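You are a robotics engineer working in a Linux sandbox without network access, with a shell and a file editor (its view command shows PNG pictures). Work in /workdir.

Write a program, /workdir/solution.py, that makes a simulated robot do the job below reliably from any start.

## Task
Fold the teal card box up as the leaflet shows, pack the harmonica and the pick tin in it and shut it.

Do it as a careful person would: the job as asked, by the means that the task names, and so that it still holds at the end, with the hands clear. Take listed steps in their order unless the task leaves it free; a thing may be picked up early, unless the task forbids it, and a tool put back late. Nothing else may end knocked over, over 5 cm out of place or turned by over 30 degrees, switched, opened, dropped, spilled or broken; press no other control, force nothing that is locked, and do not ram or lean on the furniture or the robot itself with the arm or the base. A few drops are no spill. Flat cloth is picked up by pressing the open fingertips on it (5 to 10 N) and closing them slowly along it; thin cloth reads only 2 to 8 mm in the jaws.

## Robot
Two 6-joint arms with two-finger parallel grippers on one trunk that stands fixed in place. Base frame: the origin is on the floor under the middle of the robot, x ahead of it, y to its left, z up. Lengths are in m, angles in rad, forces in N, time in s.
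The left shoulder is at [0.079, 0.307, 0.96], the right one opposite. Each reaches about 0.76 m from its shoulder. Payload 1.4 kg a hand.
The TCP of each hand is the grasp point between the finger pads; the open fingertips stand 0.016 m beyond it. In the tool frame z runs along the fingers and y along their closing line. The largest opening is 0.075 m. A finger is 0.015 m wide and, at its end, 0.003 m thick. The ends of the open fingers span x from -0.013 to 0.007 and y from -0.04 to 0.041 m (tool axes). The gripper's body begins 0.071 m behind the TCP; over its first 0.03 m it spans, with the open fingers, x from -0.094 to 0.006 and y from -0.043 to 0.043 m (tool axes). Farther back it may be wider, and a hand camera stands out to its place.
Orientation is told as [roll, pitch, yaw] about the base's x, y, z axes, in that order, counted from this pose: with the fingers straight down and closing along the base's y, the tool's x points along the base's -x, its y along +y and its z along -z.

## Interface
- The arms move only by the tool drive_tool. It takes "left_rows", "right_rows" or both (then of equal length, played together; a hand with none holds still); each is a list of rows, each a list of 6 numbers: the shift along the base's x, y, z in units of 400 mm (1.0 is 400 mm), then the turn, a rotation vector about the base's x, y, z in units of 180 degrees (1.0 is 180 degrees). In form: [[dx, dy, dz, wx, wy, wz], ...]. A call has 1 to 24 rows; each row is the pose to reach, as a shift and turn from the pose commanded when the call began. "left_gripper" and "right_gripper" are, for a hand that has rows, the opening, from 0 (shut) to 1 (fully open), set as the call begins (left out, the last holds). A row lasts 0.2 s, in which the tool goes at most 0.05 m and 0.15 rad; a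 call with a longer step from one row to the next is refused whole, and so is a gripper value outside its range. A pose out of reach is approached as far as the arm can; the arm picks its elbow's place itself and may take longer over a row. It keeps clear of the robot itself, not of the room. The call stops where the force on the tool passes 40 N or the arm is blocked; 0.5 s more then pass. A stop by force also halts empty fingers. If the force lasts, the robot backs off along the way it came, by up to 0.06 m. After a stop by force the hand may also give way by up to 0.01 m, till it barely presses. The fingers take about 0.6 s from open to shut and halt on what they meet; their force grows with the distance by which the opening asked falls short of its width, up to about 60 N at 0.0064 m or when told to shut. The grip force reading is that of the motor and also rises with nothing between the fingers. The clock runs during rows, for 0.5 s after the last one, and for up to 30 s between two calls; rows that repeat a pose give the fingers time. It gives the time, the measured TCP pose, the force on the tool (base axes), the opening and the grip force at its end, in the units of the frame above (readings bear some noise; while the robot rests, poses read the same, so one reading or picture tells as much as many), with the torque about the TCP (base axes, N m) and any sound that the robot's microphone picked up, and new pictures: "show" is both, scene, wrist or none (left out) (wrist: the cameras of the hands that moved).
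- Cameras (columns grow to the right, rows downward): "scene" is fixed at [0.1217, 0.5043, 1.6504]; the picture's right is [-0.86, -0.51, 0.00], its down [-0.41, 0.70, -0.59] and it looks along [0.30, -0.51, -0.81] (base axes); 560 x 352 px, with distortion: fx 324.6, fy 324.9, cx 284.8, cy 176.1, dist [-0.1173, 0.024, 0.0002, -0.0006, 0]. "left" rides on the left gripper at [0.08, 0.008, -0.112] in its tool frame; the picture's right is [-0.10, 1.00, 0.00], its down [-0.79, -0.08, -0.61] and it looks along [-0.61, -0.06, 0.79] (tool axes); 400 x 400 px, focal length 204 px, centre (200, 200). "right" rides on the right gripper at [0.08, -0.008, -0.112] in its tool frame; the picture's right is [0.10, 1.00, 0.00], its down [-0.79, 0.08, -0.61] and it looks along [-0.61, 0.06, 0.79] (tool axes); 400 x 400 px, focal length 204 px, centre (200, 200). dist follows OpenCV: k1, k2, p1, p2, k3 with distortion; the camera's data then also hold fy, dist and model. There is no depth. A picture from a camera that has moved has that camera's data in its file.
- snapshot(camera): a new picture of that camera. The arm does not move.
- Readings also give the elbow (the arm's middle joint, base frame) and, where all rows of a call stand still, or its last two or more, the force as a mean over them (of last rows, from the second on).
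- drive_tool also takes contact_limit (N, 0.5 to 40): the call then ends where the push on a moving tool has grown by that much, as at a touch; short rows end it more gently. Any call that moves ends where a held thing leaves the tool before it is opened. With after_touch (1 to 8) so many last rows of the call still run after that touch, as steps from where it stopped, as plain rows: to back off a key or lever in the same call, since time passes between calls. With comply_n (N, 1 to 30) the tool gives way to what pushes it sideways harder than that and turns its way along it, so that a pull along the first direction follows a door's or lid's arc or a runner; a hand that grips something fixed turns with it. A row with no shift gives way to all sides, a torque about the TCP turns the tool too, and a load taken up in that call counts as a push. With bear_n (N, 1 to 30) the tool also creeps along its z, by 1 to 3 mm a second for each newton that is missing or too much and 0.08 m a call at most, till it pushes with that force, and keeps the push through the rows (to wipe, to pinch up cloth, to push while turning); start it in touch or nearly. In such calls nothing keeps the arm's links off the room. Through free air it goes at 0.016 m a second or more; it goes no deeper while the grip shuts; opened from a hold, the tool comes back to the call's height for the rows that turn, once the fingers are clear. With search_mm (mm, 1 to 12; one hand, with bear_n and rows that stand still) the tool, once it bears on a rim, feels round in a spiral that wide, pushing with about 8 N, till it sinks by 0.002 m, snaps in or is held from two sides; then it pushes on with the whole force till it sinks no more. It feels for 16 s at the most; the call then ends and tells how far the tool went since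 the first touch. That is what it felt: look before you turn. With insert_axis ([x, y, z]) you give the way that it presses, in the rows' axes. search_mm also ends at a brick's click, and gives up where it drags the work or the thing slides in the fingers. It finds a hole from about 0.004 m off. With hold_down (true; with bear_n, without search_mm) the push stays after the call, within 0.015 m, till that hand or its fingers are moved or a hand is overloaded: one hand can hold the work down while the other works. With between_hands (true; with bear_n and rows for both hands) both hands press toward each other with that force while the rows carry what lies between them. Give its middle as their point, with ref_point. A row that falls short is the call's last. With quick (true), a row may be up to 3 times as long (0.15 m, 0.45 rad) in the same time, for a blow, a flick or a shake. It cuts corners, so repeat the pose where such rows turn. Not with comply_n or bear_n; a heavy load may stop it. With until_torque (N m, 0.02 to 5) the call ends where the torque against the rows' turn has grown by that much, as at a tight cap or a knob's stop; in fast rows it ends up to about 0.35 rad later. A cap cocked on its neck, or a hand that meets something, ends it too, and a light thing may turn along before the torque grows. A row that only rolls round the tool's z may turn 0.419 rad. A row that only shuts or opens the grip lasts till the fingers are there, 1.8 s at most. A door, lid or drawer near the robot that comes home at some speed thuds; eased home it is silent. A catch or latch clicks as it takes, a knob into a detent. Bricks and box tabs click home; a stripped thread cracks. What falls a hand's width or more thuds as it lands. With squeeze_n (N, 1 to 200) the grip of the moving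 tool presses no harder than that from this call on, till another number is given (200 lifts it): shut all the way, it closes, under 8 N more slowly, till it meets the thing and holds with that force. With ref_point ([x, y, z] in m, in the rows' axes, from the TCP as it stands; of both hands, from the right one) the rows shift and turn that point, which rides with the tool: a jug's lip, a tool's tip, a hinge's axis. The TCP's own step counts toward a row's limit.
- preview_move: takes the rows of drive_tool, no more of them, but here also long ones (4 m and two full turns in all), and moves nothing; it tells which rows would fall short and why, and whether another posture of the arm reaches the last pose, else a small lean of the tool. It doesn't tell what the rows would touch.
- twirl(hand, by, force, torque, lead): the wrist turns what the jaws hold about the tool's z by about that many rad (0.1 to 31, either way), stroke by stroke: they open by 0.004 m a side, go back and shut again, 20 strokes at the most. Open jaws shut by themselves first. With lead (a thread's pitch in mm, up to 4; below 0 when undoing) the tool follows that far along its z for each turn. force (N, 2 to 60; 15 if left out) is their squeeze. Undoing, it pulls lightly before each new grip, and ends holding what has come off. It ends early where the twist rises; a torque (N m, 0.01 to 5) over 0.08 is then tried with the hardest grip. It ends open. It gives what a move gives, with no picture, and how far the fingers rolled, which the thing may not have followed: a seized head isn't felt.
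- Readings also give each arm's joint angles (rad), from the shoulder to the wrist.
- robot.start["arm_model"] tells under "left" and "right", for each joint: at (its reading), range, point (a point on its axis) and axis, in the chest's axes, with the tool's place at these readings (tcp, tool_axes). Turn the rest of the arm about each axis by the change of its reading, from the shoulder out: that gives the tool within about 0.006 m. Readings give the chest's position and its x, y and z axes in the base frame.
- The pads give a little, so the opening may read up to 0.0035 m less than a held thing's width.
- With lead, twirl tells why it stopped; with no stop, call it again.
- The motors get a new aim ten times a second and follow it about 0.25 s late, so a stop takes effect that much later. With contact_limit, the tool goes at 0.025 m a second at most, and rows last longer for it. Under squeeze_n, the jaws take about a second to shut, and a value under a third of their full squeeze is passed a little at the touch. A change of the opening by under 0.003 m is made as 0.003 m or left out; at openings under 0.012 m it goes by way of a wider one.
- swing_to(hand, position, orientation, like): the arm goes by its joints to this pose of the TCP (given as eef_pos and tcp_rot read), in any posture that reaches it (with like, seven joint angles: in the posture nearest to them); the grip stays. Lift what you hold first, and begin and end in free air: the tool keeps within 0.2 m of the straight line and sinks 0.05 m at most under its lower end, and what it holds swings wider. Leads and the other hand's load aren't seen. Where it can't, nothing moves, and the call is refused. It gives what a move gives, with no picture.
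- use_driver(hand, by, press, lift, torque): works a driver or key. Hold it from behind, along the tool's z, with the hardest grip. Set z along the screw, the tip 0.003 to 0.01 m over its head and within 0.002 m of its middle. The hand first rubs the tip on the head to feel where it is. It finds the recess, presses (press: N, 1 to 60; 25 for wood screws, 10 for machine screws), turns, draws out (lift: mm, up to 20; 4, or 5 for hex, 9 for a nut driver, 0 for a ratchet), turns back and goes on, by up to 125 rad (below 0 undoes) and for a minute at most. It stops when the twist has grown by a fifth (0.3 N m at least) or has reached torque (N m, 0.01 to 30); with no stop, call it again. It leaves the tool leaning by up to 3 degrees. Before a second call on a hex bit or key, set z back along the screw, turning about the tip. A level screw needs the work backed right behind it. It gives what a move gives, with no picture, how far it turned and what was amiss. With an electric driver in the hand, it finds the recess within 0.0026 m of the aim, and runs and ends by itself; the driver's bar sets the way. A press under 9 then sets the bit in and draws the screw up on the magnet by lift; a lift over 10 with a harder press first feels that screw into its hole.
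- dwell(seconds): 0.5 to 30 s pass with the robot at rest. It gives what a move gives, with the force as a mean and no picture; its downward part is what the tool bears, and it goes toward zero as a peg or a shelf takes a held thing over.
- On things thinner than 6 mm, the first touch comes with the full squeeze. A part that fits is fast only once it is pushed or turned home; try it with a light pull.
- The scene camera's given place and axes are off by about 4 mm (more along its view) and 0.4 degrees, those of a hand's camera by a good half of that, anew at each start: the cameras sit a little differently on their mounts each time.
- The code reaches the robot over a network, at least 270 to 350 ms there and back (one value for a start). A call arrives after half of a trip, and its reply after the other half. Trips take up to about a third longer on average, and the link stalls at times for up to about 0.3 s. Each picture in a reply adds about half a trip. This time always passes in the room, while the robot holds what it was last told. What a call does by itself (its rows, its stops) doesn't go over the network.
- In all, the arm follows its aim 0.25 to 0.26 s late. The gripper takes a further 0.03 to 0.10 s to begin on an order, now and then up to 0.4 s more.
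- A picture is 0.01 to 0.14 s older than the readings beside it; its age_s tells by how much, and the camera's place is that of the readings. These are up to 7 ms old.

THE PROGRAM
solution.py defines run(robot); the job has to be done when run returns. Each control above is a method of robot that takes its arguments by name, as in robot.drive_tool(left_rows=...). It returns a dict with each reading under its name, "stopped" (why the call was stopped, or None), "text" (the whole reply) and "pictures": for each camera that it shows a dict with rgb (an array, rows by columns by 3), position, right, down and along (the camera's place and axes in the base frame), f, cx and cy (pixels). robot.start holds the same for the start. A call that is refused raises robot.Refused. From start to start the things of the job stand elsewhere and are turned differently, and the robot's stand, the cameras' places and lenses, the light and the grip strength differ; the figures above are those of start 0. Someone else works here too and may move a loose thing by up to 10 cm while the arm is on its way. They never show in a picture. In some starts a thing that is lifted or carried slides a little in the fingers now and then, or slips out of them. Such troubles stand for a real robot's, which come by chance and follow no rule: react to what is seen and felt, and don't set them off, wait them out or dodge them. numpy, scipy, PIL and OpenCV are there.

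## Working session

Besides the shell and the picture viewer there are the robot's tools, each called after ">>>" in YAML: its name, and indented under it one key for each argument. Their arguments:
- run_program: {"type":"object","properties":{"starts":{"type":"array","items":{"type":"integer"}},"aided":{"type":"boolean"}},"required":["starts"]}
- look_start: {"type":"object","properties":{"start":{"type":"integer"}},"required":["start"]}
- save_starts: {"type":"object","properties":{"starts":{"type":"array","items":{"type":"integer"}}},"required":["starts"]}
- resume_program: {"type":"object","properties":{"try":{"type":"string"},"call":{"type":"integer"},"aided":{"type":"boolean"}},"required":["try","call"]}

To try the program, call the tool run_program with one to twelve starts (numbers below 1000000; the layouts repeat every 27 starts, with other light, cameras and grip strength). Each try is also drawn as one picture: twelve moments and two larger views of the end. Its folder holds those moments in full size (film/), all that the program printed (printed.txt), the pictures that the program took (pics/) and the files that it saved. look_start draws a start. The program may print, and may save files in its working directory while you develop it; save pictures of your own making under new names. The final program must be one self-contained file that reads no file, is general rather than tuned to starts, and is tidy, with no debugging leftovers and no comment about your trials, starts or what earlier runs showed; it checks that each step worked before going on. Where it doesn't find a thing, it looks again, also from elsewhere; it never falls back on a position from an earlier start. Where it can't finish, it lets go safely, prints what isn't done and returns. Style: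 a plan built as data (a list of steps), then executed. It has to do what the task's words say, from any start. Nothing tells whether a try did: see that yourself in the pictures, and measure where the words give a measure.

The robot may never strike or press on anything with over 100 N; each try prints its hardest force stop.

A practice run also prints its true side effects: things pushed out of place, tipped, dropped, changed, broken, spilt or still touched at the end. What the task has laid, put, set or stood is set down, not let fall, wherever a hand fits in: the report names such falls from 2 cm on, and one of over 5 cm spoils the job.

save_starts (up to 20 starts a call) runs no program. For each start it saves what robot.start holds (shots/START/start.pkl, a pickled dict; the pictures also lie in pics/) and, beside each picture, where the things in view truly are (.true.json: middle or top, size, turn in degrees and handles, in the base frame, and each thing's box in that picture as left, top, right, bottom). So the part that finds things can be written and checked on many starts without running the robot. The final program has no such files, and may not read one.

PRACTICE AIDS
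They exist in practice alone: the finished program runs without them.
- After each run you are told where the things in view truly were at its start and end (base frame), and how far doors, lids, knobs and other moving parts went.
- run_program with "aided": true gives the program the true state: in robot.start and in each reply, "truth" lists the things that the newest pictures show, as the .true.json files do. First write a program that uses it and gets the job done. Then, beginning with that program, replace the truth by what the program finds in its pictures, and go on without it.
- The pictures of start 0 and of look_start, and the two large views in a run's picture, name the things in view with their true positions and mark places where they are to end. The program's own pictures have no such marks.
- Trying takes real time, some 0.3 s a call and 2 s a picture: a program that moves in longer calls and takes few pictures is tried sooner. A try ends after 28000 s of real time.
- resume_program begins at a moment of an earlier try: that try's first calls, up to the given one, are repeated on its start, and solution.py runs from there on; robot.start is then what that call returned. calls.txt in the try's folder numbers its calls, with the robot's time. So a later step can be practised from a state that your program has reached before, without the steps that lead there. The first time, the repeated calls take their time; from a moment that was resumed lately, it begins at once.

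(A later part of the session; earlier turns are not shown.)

```bash
cd /workdir; cat v/p3_sight.py
```

```text
# ---------------------------------------------------------------- pictures

def cuboid(xs, ys, zs):
    return vec([(x, y, z) for x in xs for y in ys for z in zs]) / 1000


def hand_hulls(width):
    """Convex pieces that cover a gripper, in its tool axes."""
    half = width * 500
    hulls = [cuboid((-90, 6), (-41, 41), (-71, -100)), cuboid((-75, -12), (-31, 31), (-105, -250))]
    for sign in (1, -1):
        cuts = [cuboid((back, 6), (sign * half, sign * (half + thick)), (z,))
                for back, thick, z in ((-10, 3, 16), (-24, 9, -15), (-45, 21, -48), (-85, 23, -71))]
        hulls += [np.r_[a, b] for a, b in zip(cuts, cuts[1:])]
        hulls.append(cuboid((-85, 6), (0, sign * (half + 23)), (-71, -80)))
    return hulls


CAMERA_HULLS = [cuboid((68, 92), (-20, 20), (-124, -100)),
                np.r_[cuboid((70, 78), (-12, 12), (-118, -110)), cuboid((-14, -12), (-5, 5), (-140, -130))]]
Camera = namedtuple('Camera', 'place axes')


def sample(image, pixels):
    return map_coordinates(image, [pixels[..., 1] - 0.5, pixels[..., 0] - 0.5], order=1, cval=np.nan)


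class View:
    """A picture, where it was taken from, and which of its pixels the robot hides."""

    def __init__(self, name, picture, reading):
        self.name, self.picture, self.reading = name, picture, reading
        axes = np.c_[picture['right'], picture['down'], picture['along']]
        self.given = self.camera = Camera(vec(picture['position']), Rotation.from_matrix(axes).as_matrix())
        self.rgb = rgb = picture['rgb'].astype('f4')
        teal = (rgb[..., 1:].mean(-1) - rgb[..., 0]) / (rgb.mean(-1) + 20)
        self.teal = cv2.GaussianBlur(teal, (0, 0), 0.6)
        self.light = cv2.GaussianBlur(np.log(rgb[..., 1:].mean(-1) + 8), (0, 0), 0.6)
        self.hidden = np.maximum(*[self.arm_mask(hand) for hand in HANDS]).astype('f4')

    def arm_mask(self, hand):
        pose, own = read_pose(self.reading, hand), hand == self.name
        hulls = hand_hulls(self.reading[hand + '_width']) + ([] if own else CAMERA_HULLS)
        hulls = [hull @ pose.rot.T + pose.point for hull in hulls]
        if not own:
            joints = [pose.point + pose.rot @ [-0.044, 0, -0.24], vec(self.reading[hand + '_elbow']),
                      vec([0.07, -0.3 * SIDE[hand], 0.93])]
            link = cuboid(*[(-45, 45)] * 3)
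            hulls += [np.r_[a + link, b + link] for a, b in zip(joints, joints[1:])]
        mask = np.zeros(self.teal.shape, 'u1')
        for hull in hulls:
            depth = (hull - self.given.place) @ self.given.axes[:, 2] - 0.01
            front, behind = hull[depth >= 0], hull[depth < 0]
            share = depth[depth >= 0, None] / (depth[depth >= 0, None] - depth[depth < 0])
            cut = front[:, None] + (behind - front[:, None]) * share[..., None]
            if len(front):
                pixels = np.clip(self.project(np.r_[front, cut.reshape(-1, 3)], self.given), -8000, 8000)
                cv2.fillConvexPoly(mask, cv2.convexHull(np.round(pixels).astype(np.int32)), 1)
        margin = 9 if own else 5 if self.name == 'scene' else 19
        return cv2.dilate(mask, np.ones((margin, margin), 'u1'))

    def project(self, points, camera=None):
        camera, picture = camera or self.camera, self.picture
        local = (points - camera.place) @ camera.axes
        plane = local[..., :2] / np.maximum(local[..., 2:], 1e-3)
        if 'dist' in picture:
            k1, k2, _, _, k3 = picture['dist']
            square = np.minimum((plane ** 2).sum(-1, keepdims=True), 2)
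            plane = plane * (1 + k1 * square + k2 * square ** 2 + k3 * square ** 3)
        return plane * [picture['f'], picture.get('fy', picture['f'])] + [picture['cx'], picture['cy']]

    def at(self, image, pixels):
        """An image's values at pixels; NaN outside it and where the robot is in the way."""
        return np.where(sample(self.hidden, pixels) == 0, sample(image, pixels), np.nan)

    def nudged(self, change):
        """The camera shifted by change[:3] and turned by change[3:], a hand's about its fingertips."""
        place, axes = self.camera
        centre, rot = place + axes[:, 2] * self.lever(), turn(change[3:])
        return Camera(centre + rot @ (place - centre) + change[:3], rot @ axes)

    def lever(self):
        return 0 if self.name == 'scene' else 0.14


# ---------------------------------------------------------------- finding the box

TEAL = 0.2
FAINT = 0.4
Edges = namedtuple('Edges', 'points owners pixels normals against_card')


def search(views, state, span, turns):
    """The state with the box shifted and turned to where the views show the most of it as teal."""
    grid, rim = 0.005, 56
    inner = (EDGE - 0.004 * EDGE_NORMAL)[::3]
    points = placed(panel_frames(np.r_[0, 0, 0, state[3:]]), inner, EDGE_OWNER[::3])
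    levels = np.round((points[:, 2] - TABLE) / 0.008).astype(int)
    reach = int(span / grid)
    cells = np.mgrid[-reach - rim:reach + rim + 1, -reach - rim:reach + rim + 1].transpose(1, 2, 0)
    maps = {}
    for level in set(levels):
        plane = np.dstack([state[:2] + cells * grid, np.full(cells.shape[:2], TABLE + level * 0.008)])
        maps[level] = sum(np.nan_to_num(np.clip((view.at(view.teal, view.project(plane)) - TEAL) * 12, -1.5, 1))
                          for view in views).astype('f4')
    best, size = (-np.inf, state), 2 * reach + 1
    for yaw in state[2] + np.radians(turns):
        corners = np.round(points @ turn([0, 0, yaw])[:2].T / grid).astype(int) + rim
        score = sum(maps[level][i:i + size, j:j + size] for level, (i, j) in zip(levels, corners))
        if score.max() > best[0]:
            shift = (vec(np.unravel_index(score.argmax(), score.shape)) - reach) * grid
            best = score.max(), np.r_[state[:2] + shift, yaw, state[3:]]
    return best[1]


def visible_edges(state, view, camera):
    """The edge samples that should show in a view."""
    frames = rots, _ = panel_frames(state)
    outward, face = np.einsum('nij,nj->ni', rots[EDGE_OWNER], EDGE_NORMAL), rots[EDGE_OWNER, :, 2]
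    sight = placed(frames, EDGE, EDGE_OWNER) - camera.place
    distance, rays = norm(sight), unit(sight)
    facing = (rays * face).sum(1)
    local = EDGE - np.outer(np.sign(facing), [0, 0, THICKNESS / 2])
    points, tangent = placed(frames, local, EDGE_OWNER), np.cross(face, outward)
    pixels = view.project(points, camera)
    normals = unit((view.project(points + tangent / 1000, camera) - pixels)[:, ::-1] * [1, -1])
    normals *= np.sign(((view.project(points + outward / 1000, camera) - pixels) * normals).sum(1))[:, None]
    inside = (pixels > 3).all(1) & (pixels < vec(view.teal.shape[::-1]) - 3).all(1)
    k = np.flatnonzero(inside & (sample(view.hidden, pixels) == 0) & (abs(facing) > 0.12))
    aside = unit(np.cross(tangent[k], rays[k]))
    aside *= np.sign((aside * outward[k]).sum(1))[:, None] / view.picture['f']
    within, near, far = [cast(frames, camera.place, rays[k] + aside * pixel) for pixel in (-1, 1.5, 3)]
    beyond = np.minimum(near, far)
    within[np.arange(len(k)), EDGE_OWNER[k]] = beyond[np.arange(len(k)), EDGE_OWNER[k]] = np.inf
    gap = beyond.min(1) - distance[k]
    flush = (abs((rots[beyond.argmin(1), :, 2] * face[k]).sum(1)) > 0.93) & (gap < 0.012)
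    keep = (within.min(1) > distance[k] - 0.0015) & ~flush & (gap > -0.012)
    k = k[keep]
    return Edges(local[k], EDGE_OWNER[k], pixels[k], normals[k], np.isfinite(gap[keep]))


def match(view, edges, reach):
    """How far along its normal each edge sample finds an edge in the picture, and how clearly."""
    steps = np.arange(-reach - 1, reach + 1.01, 0.25)
    pixels = edges.pixels[:, None] + edges.normals[:, None] * steps[:, None]
    teal, light = view.at(view.teal, pixels), sample(view.light, pixels)
    border = (teal[:, :-8] - teal[:, 8:]) / 0.3 * (teal[:, :-8] > 0.15)
    shade = abs(light[:, :-8] - light[:, 8:]) / 0.25 * (np.minimum(teal[:, :-8], teal[:, 8:]) > TEAL)
    strength = np.nan_to_num(np.where(edges.against_card[:, None], np.fmax(border, shade), border))
    steps = steps[4:-4]
    best = (strength * np.exp(-0.5 * (steps / (1.2 * reach)) ** 2)).argmax(1)
    weight = np.clip((strength[np.arange(len(best)), best] - 0.3) / 0.4, 0, 1) * (best > 0) * (best < len(steps) - 1)
    return steps[best], weight


Fit = namedtuple('Fit', 'state cameras information merit share doubtful')


def fit(views, state, spread, camera_spread, reaches):
    """Fits the box's state and the views' cameras to the edges in the pictures.

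    The spreads tell how far each may be off. The result weighs the edge samples found against those
    missed, gives the share of the outline that was found, and names the panels that fit badly.
    """
    size = len(state)
    prior = np.r_[state, np.zeros(6 * len(views))]
    stiffness = np.r_[spread, np.tile(np.repeat(camera_spread, 3), len(views))] ** -2.0
    guess = prior.copy()
    for reach in reaches:
        parts = []
        nearby = [panel_frames(guess[:size] + change) for change in np.r_[np.zeros((1, size)), np.eye(size) * 1e-5]]
        for index, view in enumerate(views):
            first = size + 6 * index
            change = guess[first:first + 6]
            camera = view.nudged(change)
            edges = visible_edges(guess[:size], view, camera)
            offsets, weights = match(view, edges, reach)
            points = [placed(frames, edges.points, edges.owners) for frames in nearby]
            moved = ([view.project(p, camera) for p in points[1:]]
                     + [view.project(points[0], view.nudged(change + e)) for e in np.eye(6) * 1e-5])
            jacobian = np.zeros((len(offsets), len(guess)))
            jacobian[:, np.r_[:size, first:first + 6]] = ((vec(moved) - edges.pixels) * edges.normals).sum(2).T / 1e-5
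            parts.append((offsets, weights, jacobian, edges.owners, edges.against_card))
        offsets, weights, jacobian, owners, faint = [np.concatenate(part) for part in zip(*parts)]
        weights = weights * np.where(faint, 0.5, 1)
        step = np.zeros(len(guess))
        for scale in np.geomspace(reach, max(0.6, reach / 5), 7):
            robust = weights / (1 + ((offsets - jacobian @ step) / scale) ** 2) / max(1.5, scale) ** 2
            information = jacobian.T @ (jacobian * robust[:, None]) + np.diag(stiffness)
            step = np.linalg.solve(information, jacobian.T @ (robust * offsets) - (guess - prior) * stiffness)
        guess = guess + step
    in_place = (weights > 0) & (abs(offsets - jacobian @ step) < 1.5)
    cameras = [view.nudged(change) for view, change in zip(views, guess[size:].reshape(-1, 6))]
    seen, found = [np.bincount(chosen, minlength=len(NAMES)) for chosen in (owners, owners[in_place])]
    doubtful = [name for index, name in enumerate(NAMES) if index and 3 * found[index] < 2 * seen[index] - 10]
    merit = np.where(in_place, np.where(faint, FAINT, 1), np.where(faint, -0.25, -2)).sum()
    return Fit(guess[:size], cameras, information, merit, in_place[~faint].sum() / max((~faint).sum(), 80), doubtful)


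def fit_camera(view, state, rough):
    """Fits one view's camera to the flat blank; if that is only roughly known, finds it in the view first."""
    if rough:
        state = search([view], state, 0.04, range(-9, 10, 3))
    return fit([view], state, np.full(len(state), 1e-6), (0.012, 0.06), (12, 8, 5, 3, 2)[not rough:])


def misplaced_pixels(view, camera, state):
    """The number of pixels that are teal outside the box's silhouette, or not teal inside it."""
    silhouette = np.zeros(view.teal.shape, 'u1')
    for rot, shift, panel in zip(*panel_frames(state), PANELS.values()):
        corners = view.project(vec(panel.outline) / 1000 @ rot[:, :2].T + shift, camera)
        cv2.fillConvexPoly(silhouette, np.clip(corners, -8000, 8000).astype(np.int32), 1)
    differs = (silhouette != (view.teal > TEAL)) & (view.hidden == 0)
    return cv2.erode(differs.astype('u1'), np.ones((3, 3), 'u1')).sum()


def recognise(views, before, outcomes, span, turns):
    """The best fit of the box after a step, whose outcomes are sets of angles, the likeliest first."""
    def judged(state, loose):
        fixed = LOCKED if is_standing(state) else {}
        spread = np.r_[0.01, 0.01, 0.05, [1e-4 if name in fixed else 0.1 if name in loose else 0.04 for name in SLOT]]
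        result = fit(views, refolded(state, fixed), spread, (0.0016, 0.006), (10, 7, 5, 3, 2))
        wrong = sum(misplaced_pixels(view, camera, result.state) for view, camera in zip(views, result.cameras))
        return result._replace(merit=result.merit - wrong / 20,
                               doubtful=[name for name in result.doubtful if name not in fixed])

    tried = [judged(search(views, refolded(before, angles), span, turns), angles) for angles in [*outcomes, {}]]
    best = max(tried, key=lambda result: result.merit + 20 * (result is tried[0]))
    for _ in range(4):
        best = judged(best.state, best.doubtful)
        suspects = sorted(best.doubtful, key=lambda name: not any(name in angles for angles in outcomes))
        rivals = [judged(refolded(best.state, {panel: angle}), [panel])
                  for panel in suspects[:2] if best.share > 0.5 for angle in range(-45, 100, 20)]
        rivals = [rival for rival in rivals if rival.merit > best.merit + 20]
        if not rivals:
            break
        best = max(rivals, key=lambda rival: rival.merit)
    return best


# ---------------------------------------------------------------- finding the harmonica and the pick tin

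def brass(rgb):
    return np.minimum(rgb[..., 1], 1.2 * rgb[..., 0]) - rgb[..., 2] - np.maximum(0, rgb[..., 0] - 1.5 * rgb[..., 1])


def red(rgb):
    return rgb[..., 0] - rgb[..., 1:].max(-1)


# rim: the height of the outline, within which the tint shows
Look = namedtuple('Look', 'length width rim tint least_score')
# in_box: X and Y of its place, and the heading of the hand that lays it there; looks: lying flat, then on edge
Kind = namedtuple('Kind', 'hand length width least_width in_box looks')
KINDS = {'harmonica': Kind('left', 0.1, 0.027, 0.016, (-23, 13, -155),
                           [Look(0.1, 0.027, 0.014, brass, 0.37), Look(0.1, 0.009, 0.027, red, 0.68)]),
         'pick tin': Kind('right', 0.05, 0.05, 0.044, (45, -6, -40), [Look(0.05, 0.05, 0.017, red, 0.55)])}
Thing = namedtuple('Thing', 'xy heading')


def half_outline(look):
    """Points halfway around a thing that lies along x, and their outward normals, in stretches."""
    if look.length == look.width:
        normals = vec(cos_sin(np.arange(0, 180, 12))).T
        return [(part * look.width / 2, part) for part in (normals[:8], normals[8:])]
    return [(vec([(x * look.length, look.width / 2) for x in np.linspace(-0.45, 0.45, 10)]), vec([(0, 1)] * 10)),
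            (vec([(look.length / 2, y * look.width) for y in np.linspace(-0.35, 0.35, 6)]), vec([(1, 0)] * 6))]


def scan_for(view, look, centre, span, grid, headings):
    """The place near a centre where an outline shows best, and alike on opposite sides, and how well it does."""
    reach, rim = int(span / grid), int(0.065 / grid)
    cells = np.mgrid[-reach - rim:reach + rim + 1, -reach - rim:reach + rim + 1].transpose(1, 2, 0)
    pixels = view.project(np.dstack([centre + cells * grid, np.full(cells.shape[:2], TABLE + look.rim)]))
    rgb = np.dstack([view.at(channel, pixels) for channel in view.rgb.transpose(2, 0, 1)]).astype('f4')
    rgb = cv2.GaussianBlur(rgb, (0, 0), 0.001 / grid)
    light = rgb.mean(-1) + 20
    maps = np.stack([np.log(light) / 0.3, np.clip(look.tint(rgb) / light / 0.35, 0, 2)])
    best, size, stretches = (-np.inf, None), 2 * reach + 1, half_outline(look)

    def shown(points, normals, heading):
        probes = (points[:, None] + normals[:, None] * [[-0.002], [0.003], [0.008]]) @ rot_z(heading)[:2, :2].T
        total = 0
        for corners in np.round(probes / grid).astype(int) + rim:
            inner, outer, beyond = [maps[:, i:i + size, j:j + size] for i, j in corners]
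            edge = 0.4 * np.minimum(abs(inner[0] - outer[0]), 1) + np.clip(inner[1] - outer[1], -1, 1)
            total += np.nan_to_num(edge - 0.3 * np.minimum(abs(outer - beyond).sum(0), 1))
        return total / sum(2 * len(points) for points, _ in stretches)

    for heading in headings:
        pairs = [(shown(*stretch, heading), shown(*stretch, heading + 180)) for stretch in stretches]
        score = sum(one + other - 0.4 * abs(one - other) for one, other in pairs)
        if score.max() > best[0]:
            shift = (vec(np.unravel_index(score.argmax(), score.shape)) - reach) * grid
            best = score.max(), Thing(centre + shift, heading)
    return best


def spot_thing(view, look, centre, span):
    is_long = look.length > look.width
    _, rough = scan_for(view, look, centre, span, 0.002, range(0, 180, 5) if is_long else [0])
    return scan_for(view, look, rough.xy, 0.005, 0.0005, rough.heading + np.arange(-4, 5) if is_long else [0])
```

```bash
cd /workdir; cat v/p4_job.py v/p6_plan.py
```

```text
# ---------------------------------------------------------------- what the robot knows

def level_tool(heading):
    """Fingers straight down, the hand's camera standing out toward a heading."""
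    c, s = cos_sin(heading)
    return vec([[c, s, 0], [s, -c, 0], [0, 0, -1]])


def tool(hand, lean=0, to=0, roll=0):
    """A hand's orientation in the box frame.

    Its camera stands toward the bearing `roll` and its wrist leans toward the bearing `to`.
    Bearing 0 is the box's front, and 90 the hand's own side.
    """
    return leaning(rot_z(to * SIDE[hand]) @ [0, -1, 0], lean) @ level_tool(roll * SIDE[hand] - 90)


def on_table(xy, height=0):
    return vec([xy[0], xy[1], TABLE + height])


FACING = rot_z(-90)  # the box frame's axes when the box's front faces the robot
SURVEY = {hand: Pose(on_table((0.41, -0.2 * SIDE[hand]), 0.22), FACING @ tool(hand, 5, 0, 10)) for hand in HANDS}
ASIDE = {hand: Pose(on_table((0.32, -0.34 * SIDE[hand]), 0.18), DOWN) for hand in HANDS}
LOOKOUTS = [(0.41, 0.24, 10), (0.49, 0.22, 0), (0.4, 0.3, 50), (0.36, 0.15, -20), (0.4, 0.06, 0)]  # x, y, roll
# lean, to, roll, and the fingertips' place: ahead of the box, to the hand's side of it, above it
CALIBRATION = [(15, 40, 0, -40, 20, 95), (25, 70, 60, 0, 50, 75), (25, 60, 110, 0, 50, 65),
               (30, 90, 30, -40, 60, 105), (8, 40, 60, -40, 70, 65), (20, 20, -50, -50, 10, 75)]


class Job(Hands):
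    """The hands, together with what the cameras have shown of the box and the things."""

    def __init__(self, robot):
        super().__init__(robot)
        self.box = None
        self.things = {}
        self.handled = set()  # things that may have rolled over in slipping
        self.bends = {}  # how far each side was last bent over
        self.scene_change = np.zeros(6)

    def angle(self, panel):
        return np.degrees(self.box[SLOT[panel]])

    def axes(self):
        return turn([0, 0, self.box[2]])

    def at(self, x, y, z, rot, force=NO_FORCE, spot=TIP):
        """The pose that is given in the box frame."""
        axes = self.axes()
        return Pose(on_table(self.box) + axes @ [x, y, z] / 1000, axes @ rot, axes @ force, spot)

    def in_box(self, point):
        return (point - on_table(self.box)) @ self.axes() * 1000

    def tip(self, hand, spot=TIP):
        return self.in_box(self.true_pose(hand, spot).point)

    def go(self, hand, *way, grip=None, **options):
        self.move({hand: way}, None if grip is None else {hand: grip}, **options)

    def corrected(self, view, offset, mount):
        """A hand camera's true pose, by its arm's joint offsets and its place on the mount."""
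        change, shift = self.arm[view.name].correction(read_joints(view.reading, view.name), offset)
        place = view.given.place + read_pose(view.reading, view.name).rot @ mount
        return Camera(change @ place + shift, change @ view.given.axes)

    def correct(self, view):
        if view.name == 'scene':
            view.camera = Camera(view.given.place + self.scene_change[:3], turn(self.scene_change[3:]) @ view.given.axes)
        else:
            view.camera = self.corrected(view, self.arm[view.name].offset, self.arm[view.name].mount)
        return view

    def view(self, camera):
        return self.correct(View(camera, self.call('snapshot', camera=camera)['pictures'][camera], self.reading))

    def survey(self):
        """Pictures of the whole table, from both hands and from the fixed camera."""
        for hand in HANDS:
            self.swing(hand, SURVEY[hand])
        self.grip(dict.fromkeys(HANDS, 0), hold=1)
        return [self.view(camera) for camera in (*HANDS, 'scene')]

    def calibration_views(self):
        views, centre = [], np.clip(self.box[:2], (0.41, -0.05), (0.45, 0.05))
        for hand in HANDS:
            self.swing(OTHER[hand], ASIDE[OTHER[hand]])
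            for lean, to, roll, ahead, aside, above in CALIBRATION:
                point = on_table(centre + vec([ahead, -aside * SIDE[hand]]) / 1000, above / 1000)
                if self.swing(hand, Pose(point, FACING @ tool(hand, lean, to, roll))):
                    views.append(self.view(hand))
        self.swing('right', ASIDE['right'])
        return views + [self.view('scene')]

    def calibrate(self, views):
        """Finds the arms' joint offsets and the flat blank's place together; tells the views that fit."""
        for rough in (True, False):
            sightings = []
            for view in map(self.correct, views):
                result = fit_camera(view, self.box, rough)
                if result.share > 0.7:
                    slack = np.repeat((1e-4, 1e-4) if view.name == 'scene' else (0.0016, 0.005), 3)
                    covariance = np.linalg.inv(result.information[-6:, -6:] * 4) + np.diag(slack ** 2)
                    weight = np.linalg.cholesky(np.linalg.inv(covariance)).T
                    sightings.append((view, result.state, result.cameras[0], weight))
            start = self.box[:3].copy()
            spread = np.r_[0.05, 0.05, 0.1, ([0.025] * 6 + [0.0025] * 3) * 2, [0.003] * 3, [0.005] * 3]

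            def adopt(unknowns):
                self.box[:3] = start + unknowns[:3]
                for hand, part in zip(HANDS, unknowns[3:21].reshape(2, 9)):
                    self.arm[hand].offset, self.arm[hand].mount = part[:6], part[6:]
                self.scene_change = unknowns[21:]

            def error(view, state, seen, weight):
                change, camera = turn([0, 0, self.box[2] - state[2]]), self.correct(view).camera
                place, axes = change @ (seen.place - on_table(state)) + on_table(self.box), change @ seen.axes
                shift = camera.place - place + (camera.axes[:, 2] - axes[:, 2]) * view.lever()
                return weight @ np.r_[shift, turn_of(camera.axes @ axes.T)]

            def misfit(unknowns):
                adopt(unknowns)
                return np.concatenate([unknowns / spread, *[error(*sighting) for sighting in sightings]])

            adopt(least_squares(misfit, np.zeros(len(spread)), x_scale=0.01, loss='soft_l1', f_scale=2).x)
        self.aim = {hand: self.true_pose(hand) for hand in HANDS}
        return [sighting[0].name for sighting in sightings if norm(error(*sighting)) < 8]

    def step_aside(self, hand):
        self.go(hand, self.risen(hand, 0.13)[1], ASIDE[hand], step=0.045)

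    def stand_back(self, ahead):
        """Takes both hands to where their cameras see the box from either side."""
        centre = np.clip(self.box[:2], (0.36, -0.1), (0.45, 0.1))
        poses = {hand: Pose(on_table(centre + (ahead, 0) - SIDE[hand] * vec([0.03, 0.09]), 0.18),
                            FACING @ tool(hand, 25, 80, 70)) for hand in HANDS}
        with suppress(Hitch):
            self.move({hand: [self.risen(hand, 0.11)[1], poses[hand]] for hand in HANDS}, dict.fromkeys(HANDS, 0),
                      step=0.045, hold=1)
        for hand in sorted(self.adrift):
            self.swing(hand, poses[hand])

    def look(self, outcomes=()):
        """Finds the box again and sees which of some outcomes, each a set of angles, has come about."""
        for ahead, span, turns in ((0.03, 0.05, range(-12, 13, 3)), (0.0, 0.2, range(-60, 61, 4)),
                                   (0.06, 0.25, range(-180, 180, 4))):
            self.stand_back(ahead)
            views = [self.view(camera) for camera in HANDS]
            if self.track(views, outcomes, span, turns) > 0.75:
                return
        raise Hitch('the box cannot be made out')

    def track(self, views, outcomes, span, turns):
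        result = recognise(views, self.box, outcomes, span, turns)
        if result.share > 0.75:
            self.box = result.state
        return result.share

    def sight_error(self, hand):
        """By how much a hand, as its camera sees the box from there, is off its reckoned place by the box."""
        view, tip = self.view(hand), self.true_pose(hand).point
        result = fit_camera(view, self.box, True)
        seen = result.cameras[0].place + result.cameras[0].axes @ view.camera.axes.T @ (tip - view.camera.place)
        error = (seen - on_table(result.state)) @ turn([0, 0, result.state[2]]) * 1000 - self.in_box(tip)
        return error * (result.share > 0.7 and norm(error) < 15)

    def spot(self, name, hand, centre, span):
        view, looks = self.view(hand), KINDS[name].looks
        for look in looks if name in self.handled else looks[:1]:
            score, thing = spot_thing(view, look, centre, span)
            if score > look.least_score:
                self.things[name] = thing
                return True
        return False

    def find(self, name, near=None):
        """Looks for a thing: from where its hand is, if it should lie near, and then from elsewhere."""
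        own = KINDS[name].hand
        if near is not None and self.spot(name, own, near.xy, 0.12):
            return
        for hand in (own, OTHER[own]):
            self.step_aside(OTHER[hand])
            self.go(hand, self.risen(hand, 0.18)[1], grip=0)
            for x, y, roll in LOOKOUTS:
                point = on_table((x, -y * SIDE[hand]), 0.2)
                if (self.swing(hand, Pose(point, FACING @ tool(hand, 10, 20, roll)))
                        and self.spot(name, hand, vec([0.45, -0.2 * SIDE[hand]]), 0.28)):
                    return
        self.things.pop(name, None)
        raise Hitch(f'the {name} is not to be seen')

    def whereabouts(self, name):
        if name not in self.things:
            self.find(name)
        return self.things[name]

    def let_go(self):
        """Eases off, opens the fingers and takes both hands up."""
        for attempt in (partial(self.move, {hand: self.risen(hand)[:1] for hand in HANDS}),
                        partial(self.grip, {hand: min(1, self.width(hand) / MAX_OPENING + 0.35) for hand in HANDS}),
                        partial(self.move, {hand: self.risen(hand, 0.13) for hand in HANDS})):
            try:
                attempt()
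            except (Hitch, self.robot.Refused):
                self.adrift.update(HANDS)


# ---------------------------------------------------------------- the plan

# outcomes: the angles that a try may leave, the one intended first; place: where the box has to lie for it
Step = namedtuple('Step', 'name act is_done outcomes place tries', defaults=((), None, 3))


def folded(panels, least, most=180):
    return lambda job: all(least <= job.angle(panel) <= most for panel in panels)


def either(panels, *angles):
    return [dict(zip(panels, np.atleast_1d(option))) for option in angles]


def is_clear(job, name):
    return name in job.things and clearance(job, name, job.things[name]) > 0.015


def is_creased(job):
    return job.angle('front wall') > 40 and job.angle('wall top') + job.angle('inner wall') > 30


def is_locked(job):
    return is_standing(job.box) and job.clicks > 0


PLAN = [
    Step('find the blank', find_blank, lambda job: job.box is not None, None),
    *[Step(f'find the {name}', partial(Job.find, name=name), lambda job, name=name: name in job.things, None)
      for name in KINDS],
    *[Step(f'clear the {name} away', partial(set_aside, name=name), partial(is_clear, name=name)) for name in KINDS],
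    Step('lay the blank in place', slide_blank, partial(lies_at, place=WORK_PLACE), tries=12),
    *[Step(f'fold the {hand} side up', partial(fold_side, hand=hand), folded([hand + ' side'], 81),
           either([hand + ' side', *ears_of(hand)], (85, -10, -10), (55, 0, 0)), WORK_PLACE, 5) for hand in HANDS],
    *[Step(f'fold the {hand} ears in', partial(fold_ears, hand=hand), folded(ears_of(hand), SHUT_EAR),
           either(ears_of(hand), (85, 85)), WORK_PLACE) for hand in HANDS],
    Step('start the front wall', start_front_wall, folded(['front wall'], 15), either(FRONT, (24, 1, 1)), WORK_PLACE),
    Step('fold the wall top over', crease_wall_top, is_creased, CREASED, WORK_PLACE),
    Step('lock the inner wall', lock_front_wall, is_locked,
         [LOCKED, *CREASED, *either(FRONT, (52, 52, 58))], WORK_PLACE, 5),
    Step('fold the back wall up', start_back_wall, folded(['back wall'], 18), either(BACK, (23, 5))),
    *[Step(f'fold the {hand} wing', partial(fold_wing, hand=hand), folded([hand + ' lid wing'], 88),
           either([hand + ' lid wing'], 94, 60), LID_PLACE) for hand in HANDS],
    Step('fold the lid flap', fold_flap, folded(['lid flap'], 45),
         either(BACK + ['lid flap'], (35, 8, 58), (35, 8, 20), (45, 25, 58)), LID_PLACE),
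    *[Step(f'pack the {name}', partial(pack, name=name), partial(is_packed, name=name), tries=4) for name in KINDS],
    Step('turn the box', partial(move_box, place=SHUT_PLACE), partial(lies_at, place=SHUT_PLACE)),
    Step('shut the lid', shut_lid, folded(BACK, 82, 100),
         either(BACK + ['lid flap'], (89, 92, 88), (47, 45, 62), (85, 75, 95), (45, 25, 58))),
]


def attempt(job, step, act):
    """Does one thing for a step, lets go if it goes wrong, and looks at what has come of it."""
    outcomes = step.outcomes
    try:
        outcomes = act(job) or outcomes
    except (Hitch, job.robot.Refused) as trouble:
        print(f'{step.name}: {trouble}')
        job.let_go()
    if outcomes is not None:
        job.look(outcomes)


def carry_out(job, step):
    """Tries a step until its check holds; tells whether it does."""
    for _ in range(step.tries):
        if step.is_done(job):
            return True
        if step.place is not None and not lies_at(job, step.place, 0.025, 10):
            attempt(job, step._replace(outcomes=()), partial(shift_box, place=step.place))
        attempt(job, step, step.act)
    return step.is_done(job)


def run(robot):
    job, left_to_do = Job(robot), list(PLAN)
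    try:
        while left_to_do and carry_out(job, left_to_do[0]):
            del left_to_do[0]
    except (Hitch, robot.Refused) as trouble:
        print(f'{left_to_do[0].name}: {trouble}')
    if left_to_do:
        job.let_go()
        print('Not done:', '; '.join(step.name for step in left_to_do))
    else:
        print('The box is folded, packed and shut.')
```

```bash
cd /workdir; sed -n 1,300p v/p5_steps.py
```

```text
# ---------------------------------------------------------------- laying the blank in place

WORK_PLACE = vec([0.412, 0, -np.pi / 2])  # while the walls are folded
LID_PLACE = vec([0.365, 0, -np.pi / 2])  # while the lid's edges are folded and the box is packed
SHUT_PLACE = vec([0.385, -0.02, 0])  # while the lid is shut
PRESS_SPOTS = [vec([side * x, y, 0]) / 1000 for side in (-1, 1)
               for x, y in ((111, -82), (110, 80), (99, 164), (55, -135), (45, 226))]


def find_blank(job):
    views = job.survey()
    guesses = [search(views, flat_blank(0.45, 0, 0), 0.25, range(yaw, yaw + 60, 4)) for yaw in range(0, 360, 60)]
    job.box = max(guesses, key=lambda guess: sum(fit_camera(view, guess, True).merit for view in views))
    names = job.calibrate(views + job.calibration_views())
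    if min(map(names.count, HANDS)) < 4:
        job.box = None


def on_blank(place, point):
    return on_table(place) + turn([0, 0, place[2]]) @ point


def next_place(place, share=1):
    """Where one stroke, or a share of it, takes the blank on its way to the work place."""
    middle = on_blank(place, BLANK_MIDDLE)
    middle = middle + (on_blank(WORK_PLACE, BLANK_MIDDLE) - middle) * share
    yaw = place[2] + np.clip(wrap(WORK_PLACE[2] - place[2], 2 * np.pi), -0.75, 0.75) * share
    return np.r_[(middle - turn([0, 0, yaw]) @ BLANK_MIDDLE)[:2], yaw]


def to_shoulder(hand, point):
    return vec([0.06, -0.3 * SIDE[hand]]) - point[:2]


def heading_of(direction):
    return np.degrees(np.arctan2(direction[1], direction[0]))


def reaching(hand, point, force=NO_FORCE):
    """A fingertip pose that comes easily to an arm."""
    toward = to_shoulder(hand, point)
    lean = np.interp(norm(toward), (0.35, 0.58), (15, 33))
    return Pose(point, leaning(toward, lean) @ level_tool(heading_of(toward)), force)


def plan_stroke(place):
    """The two fingertips' tracks for the longest stroke that both arms can make."""
    for share in (1.2, 1, 0.8, 0.6, 0.4, 0.25):
        places = [next_place(place, share * k / 4) for k in range(5)]
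        tracks = [vec([on_blank(p, spot) for p in places]) for spot in PRESS_SPOTS]
        usable = {hand: [track for track in tracks if track[:, 0].min() > 0.305 and norm(track[-1] - track[0]) < 0.15
                         and max(norm(to_shoulder(hand, point)) for point in track) < 0.575] for hand in HANDS}
        pairs = [(left, right) for left in usable['left'] for right in usable['right']
                 if (left - right)[:, 1].min() > 0.11 and norm(left - right).min() > 0.17]
        if pairs:
            return dict(zip(HANDS, max(pairs, key=lambda pair: (pair[0] - pair[1])[:, 1].min())))
    raise Hitch('the blank is out of reach')


def slide_blank(job):
    """Slides the blank toward the work place under two fingertips pressed on its small panels."""
    tracks, press = plan_stroke(job.box[:3]), vec([0, 0, -5])
    for hand, track in tracks.items():
        tracks[hand] = track - unit(track[1] - track[0]) * min(0.008, 0.1 * norm(track[-1] - track[0]))
    job.move({hand: [reaching(hand, track[0] + [0, 0, z]) for z in (0.06, 0.01)] for hand, track in tracks.items()},
             dict.fromkeys(HANDS, 0), step=0.045)
    job.move({hand: [reaching(hand, track[0], press)] for hand, track in tracks.items()}, step=0.007)
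    job.move({hand: [reaching(hand, b, press + 2.5 * unit(b - a)) for a, b in zip(track, track[1:])]
              for hand, track in tracks.items()}, step=0.015)
    job.settle(*HANDS)
    before, after = [vec(points) for points in ([tracks[hand][0] for hand in HANDS], [job.aim[hand].point for hand in HANDS])]
    job.move({hand: job.risen(hand, 0.05) for hand in HANDS})
    change = 0.8 * wrap(heading_of(after[0] - after[1]) - heading_of(before[0] - before[1]))
    centre = before.mean(0) + 0.8 * (after - before).mean(0) + rot_z(change) @ (on_table(job.box) - before.mean(0))
    job.box[:3] = centre[0], centre[1], job.box[2] + np.radians(change)


def lies_at(job, place, shift=0.014, degrees=5):
    return norm(job.box[:2] - place[:2]) < shift and abs(wrap(np.degrees(job.box[2] - place[2]))) < degrees


# ---------------------------------------------------------------- the walls

SHUT_EAR = 74


def pressing(job, x, y, force, rot):
    """The way down onto the flat card, to hold it there."""
    return [job.at(x, y, z, rot) for z in (75, 14, 0)] + [job.at(x, y, 0, rot, (0, 0, -force))]


def shift_box(job, place):
    """Slides the open box back to a place under two fingertips pressed on its base."""
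    def ways():
        return {hand: pressing(job, SIDE[hand] * 54, 0, 5, tool(hand, 20, 90)) for hand in HANDS}

    job.move(ways(), dict.fromkeys(HANDS, 0))
    start = job.box[:3].copy()
    change = np.r_[place[:2] - start[:2], wrap(place[2] - start[2], 2 * np.pi)]
    for share in (0.5, 1.05):
        job.box[:3] = start + change * share
        job.move({hand: way[-1:] for hand, way in ways().items()}, step=0.015)
    job.settle(*HANDS)
    job.move({hand: job.risen(hand) for hand in HANDS})


def fold_side(job, hand):
    """Pries a side's edge off the table, gets under it and folds it well over, as card springs back."""
    side, other, panel = SIDE[hand], OTHER[hand], hand + ' side'
    finger, start = fingertip(-side * 0.5), job.angle(hand + ' side')

    def at(x, z, lean, outward=0, upward=0):
        return job.at(side * x, 0, z, tool(hand, lean, 90), (side * outward, 0, upward), finger)

    def arc(angle, radius, lean, along=0, inward=0):
        c, s = cos_sin(angle)
        return at(86.5 + radius * c, radius * s, lean, -inward * c - along * s, along * c - inward * s)

    job.move({other: pressing(job, -side * 20, 0, 17, tool(other, 25, 80)), hand: [at(150, 70, 12), at(148, 25, 12)]},
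             {other: 0, hand: 0.5})
    if start < 9:
        job.go(hand, at(147, 8, 8), at(146, 0, 8), at(146, 0, 8, 0, -7), step=0.02)
        held_at = job.true_pose(other).point
        job.go(hand, at(132, 0, 8, -13, -7), step=0.012)
        job.go(hand, arc(5, 45, 8, 3, 13), arc(15, 45, 8, 4.5, 13), arc(28, 45, 8, 5.5, 13), step=0.025)
        for lift in (7, 8.5, 10):
            if job.tip(hand, finger)[2] < 22:
                job.go(hand, arc(28, 45, 8, lift, 13))
        job.box[:2] += (job.true_pose(other).point - held_at)[:2]  # the prying has slid the blank a little
        job.go(hand, arc(25, 47, 8), at(150, 30, 15))
    job.go(hand, at(149, 10, 25), at(148, 0, 25), at(146, 0, 25, 0, -3), at(130, 0, 25, -4, -2), step=0.015)
    job.go(hand, arc(15, 44, 25, 2.5, 4), arc(30, 44, 35, 2.5, 2), arc(50, 43, 40, 2.5), step=0.02)
    end = job.bends[panel] = min(168, job.bends[panel] + (87 - start) / 0.7) if start > 74 else 160
    job.go(hand, *[arc(angle, radius, 40, 2.5) for angle, radius in ((70, 41), (90, 39), (110, 38), (130, 38), (end, 38))])
    job.steer({hand: unit(job.aim[hand].force)})
    job.grip({hand: 0.5}, hold=8)
    job.go(hand, arc(125, 40, 40), arc(95, 40, 40), arc(70, 43, 40), at(130, 45, 35), at(135, 85, 25))
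    job.go(other, *job.risen(other))


def fold_ear(job, hand, ear):
    """Takes an ear between the fingers and swings it well past square."""
    side, end = SIDE[hand], -1 if 'front' in ear else 1
    hinge, start = 86.5 + 22 / np.tan(np.radians(job.angle(hand + ' side'))), job.angle(ear)

    def at(angle, z=22, hand_angle=None):
        c, s = cos_sin(angle)
        hand_angle = angle if hand_angle is None else hand_angle
        lean = np.interp(hand_angle, (20, 60), (0, 20)) if end < 0 else np.interp(hand_angle, (100, 150), (24, 0))
        rot = rot_z(side * end * hand_angle) @ rot_x(end * lean) @ tool(hand, roll=90 - 90 * end)
        return job.at(side * (hinge - 36 * s), end * (53.3 + 36 * c), z, rot)

    first = max(start, 22) if end < 0 else start
    job.go(hand, at(start, 80, first), at(start, 22, first), grip=0.6)
    job.go(hand, at(first), grip=0.07, hold=2)
    job.go(hand, *[at(angle) for angle in np.linspace(first, 150, 7)[1:]])
    job.grip({hand: 0}, hold=10)
    job.go(hand, *[at(angle) for angle in np.linspace(150, 92, 4)[1:]], grip=0.15)
    job.go(hand, at(92, 80), grip=0.4)


def ears_of(hand):
    return hand + ' front ear', hand + ' back ear'


def fold_ears(job, hand):
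    other, ears = OTHER[hand], [ear for ear in ears_of(hand) if job.angle(ear) < SHUT_EAR]
    job.go(other, *pressing(job, SIDE[other] * 50, 0, 14, tool(other, 18, 90)), grip=0)
    for ear in ears:
        fold_ear(job, hand, ear)
    job.go(other, *job.risen(other))


def tilt_box(job, wall, grasp, angles, slide, place):
    """Holds the box by both sides and tilts it over a wall, so that the table folds that wall up."""
    y, depth, lean = grasp

    def on_side(hand, radius):
        angle = job.angle(hand + ' side')
        c, s = cos_sin(angle)
        rot = rot_y(SIDE[hand] * (90 - angle)) @ rot_x(lean) @ tool(hand)
        return job.at(SIDE[hand] * (86.5 + radius * c), y, radius * s, rot)

    job.move({hand: [on_side(hand, 90), on_side(hand, depth)] for hand in HANDS}, dict.fromkeys(HANDS, 0.4))
    job.grip(dict.fromkeys(HANDS, 0), hold=4)
    held, axes = dict(job.aim), job.axes()
    crease = on_blank(job.box, vec([*PANELS[wall].crease, 0]) / 1000)

    def tilted(hand, angle):
        change = turn(axes[:, 0] * np.radians(angle) * -PANELS[wall].axis[0])
        shift = axes @ [0, -slide * min(1, 1.5 * angle / angles[-1]), 5] / 1000
        return Pose(crease + shift + change @ (held[hand].point - crease), change @ held[hand].rot)

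    job.move({hand: [tilted(hand, angle) for angle in angles] for hand in HANDS}, hold=8, carrying=True)
    back = {hand: [tilted(hand, angle) for angle in angles[-3:0:-1]] for hand in HANDS}
    job.box = refolded(np.r_[place, job.box[3:]], {hand + ' side': 89 for hand in HANDS})
    job.move({hand: back[hand] + [on_side(hand, depth + 4), on_side(hand, depth)] for hand in HANDS}, carrying=True)
    job.grip(dict.fromkeys(HANDS, 0.4))
    job.move({hand: [on_side(hand, 90)] for hand in HANDS})


def start_front_wall(job):
    tilt_box(job, 'front wall', (-8, 14, -8), (5, 15, 25, 35, 45, 52), 0, WORK_PLACE)


FRONT = ['front wall', 'wall top', 'inner wall']
ROLL_X, ROLL_OPENING = 21, 0.72
CREASED = [dict(zip(FRONT, angles)) for angles in ((52, 42, 8), (52, 38, 28), (45, 5, 5))]
LEVEL = (90, 75, 15)  # the angles at which the inner wall lies level over the ears


def on_inner_wall(job, angles, force=0, gap=0, opening=ROLL_OPENING):
    """The right hand with one finger on the inner wall's outer face, the other out in front."""
    slopes = np.cumsum(angles)
    y, z = vec(cos_sin(slopes)) @ [47.3, 6.7, 36]
    inward = vec(cos_sin(slopes[-1])[::-1])
    tilt, lean = np.interp(slopes[-1], (150, 185), (24, 0)), np.interp(slopes[-1], (150, 200), (30, 24))
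    return job.at(ROLL_X, *[-56.5 - y, z] - (1 + gap) * inward, rot_x(tilt) @ tool('right', lean, 90, 90),
                  (0, *force * inward), fingertip(-opening))


def push_inner_wall(job):
    """Holds the base, raises the front wall and pushes the inner wall over until it is about level."""
    rot, angles = tool('right', 42, 88, 90), vec([job.angle(panel) for panel in FRONT])

    def arc(angle, radius, force=0, spot=TIP):
        c, s = cos_sin(angle)
        return job.at(ROLL_X, -56.5 - radius * c, radius * s, rot, (0, force * s, force * c), spot)

    job.move({'left': pressing(job, -32, 20, 18, tool('left', 24, 100, 58)),
              'right': [job.at(90, -150, 115, rot), job.at(ROLL_X, -168, 95, rot)]}, dict.fromkeys(HANDS, 0))
    if sum(angles) < 60:
        job.go('right', job.at(ROLL_X, -166, 16, rot), arc(14, 98, 2), arc(30, 92, 3), arc(50, 88, 2), arc(70, 88, 1),
               arc(80, 90, 1), step=0.025)
        job.go('right', arc(78, 90, spot=fingertip(-ROLL_OPENING)), grip=ROLL_OPENING)
        angles = vec([72, 5, 5])
    upright = [90, *angles[1:]]
    job.go('right', on_inner_wall(job, angles, gap=5), grip=ROLL_OPENING)
    job.go('right', *[on_inner_wall(job, way, 1) for way in np.linspace(angles, upright, 3)],
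           *[on_inner_wall(job, way, 3.5) for way in np.linspace(upright, LEVEL, 6)[1:]], step=0.01, hold=1)


def crease_and_leave(job):
    """Presses the wall top's crease in and lets the wall spring back; tells how it may then stand."""
    job.go('right', on_inner_wall(job, LEVEL, 13), step=0.01, hold=4)
    job.go('right', on_inner_wall(job, LEVEL), on_inner_wall(job, (90, 50, 5)), on_inner_wall(job, (65, 45, 5), gap=8))
    job.go('right', *job.risen('right', 0.12))
    job.go('left', *job.risen('left'))
    return CREASED


def crease_wall_top(job):
    push_inner_wall(job)
    return crease_and_leave(job)


def press_tabs_home(job):
    """The right hand's pinch holds the tabs over their slots, and eases while the left presses on the wall top."""
    rot, clicks = tool('left', 35, 90), job.clicks
    for shift in (4, 11, -3):
        job.grip({'right': 0})
        y = job.tip('right')[1] + shift
        job.go('left', *[job.at(x, y, z, rot) for x, z in ((-76, 72), (-62, 56), (-62, 49))], step=0.02)
        for force in (10, 22):
            if job.tip('left')[2] > 41:
                job.go('left', job.at(-62, y, 48, rot, (0, 0, -force)), step=0.015, hold=2)
        job.grip({'right': 0.165})
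        job.go('left', job.at(-62, y, 48, rot), job.at(-76, y, 72, rot))
        if job.clicks > clicks:
            break


def lock_front_wall(job):
    """Rolls the inner wall down over the ears, pinches it to the front wall and presses its tabs home."""
    beside = job.at(-130, -30, 110, tool('left', 35, 90))
    if is_standing(job.box):
        job.go('left', beside, grip=0)
        take_front_wall(job, 'right', ROLL_X, 24)
    else:
        push_inner_wall(job)
        if job.tip('right', fingertip(-ROLL_OPENING))[2] > 55:
            return crease_and_leave(job)
        holding = tool('left', 24, 100, 58)
        job.go('left', job.at(-32, 20, 0, holding), job.at(-42, 22, 14, holding), job.at(-72, 22, 58, holding), beside)
        for fold, force, opening in ((10, 7, 0.68), (25, 7, 0.6), (42, 6, 0.5), (55, 5, 0.4), (70, 4, 0.28)):
            pose = on_inner_wall(job, (90, 92, fold), opening=opening)
            job.go('right', pose._replace(force=vec([0, 0, -force])), grip=opening, hold=2)
        pose = on_inner_wall(job, (90, 92, 85), opening=0.14)
        job.go('right', pose._replace(force=vec([0, 0, -3])), grip=0, hold=4)
    if job.width('right') > 0.005:
        press_tabs_home(job)
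    job.go('right', job.aim['right']._replace(force=NO_FORCE))
    job.grip({'right': 1})
    job.go('right', *job.risen('right', 0.09))


def start_back_wall(job):
    """Folds the back wall up, and presses down the inner wall, which the tilt can lift a little."""
```

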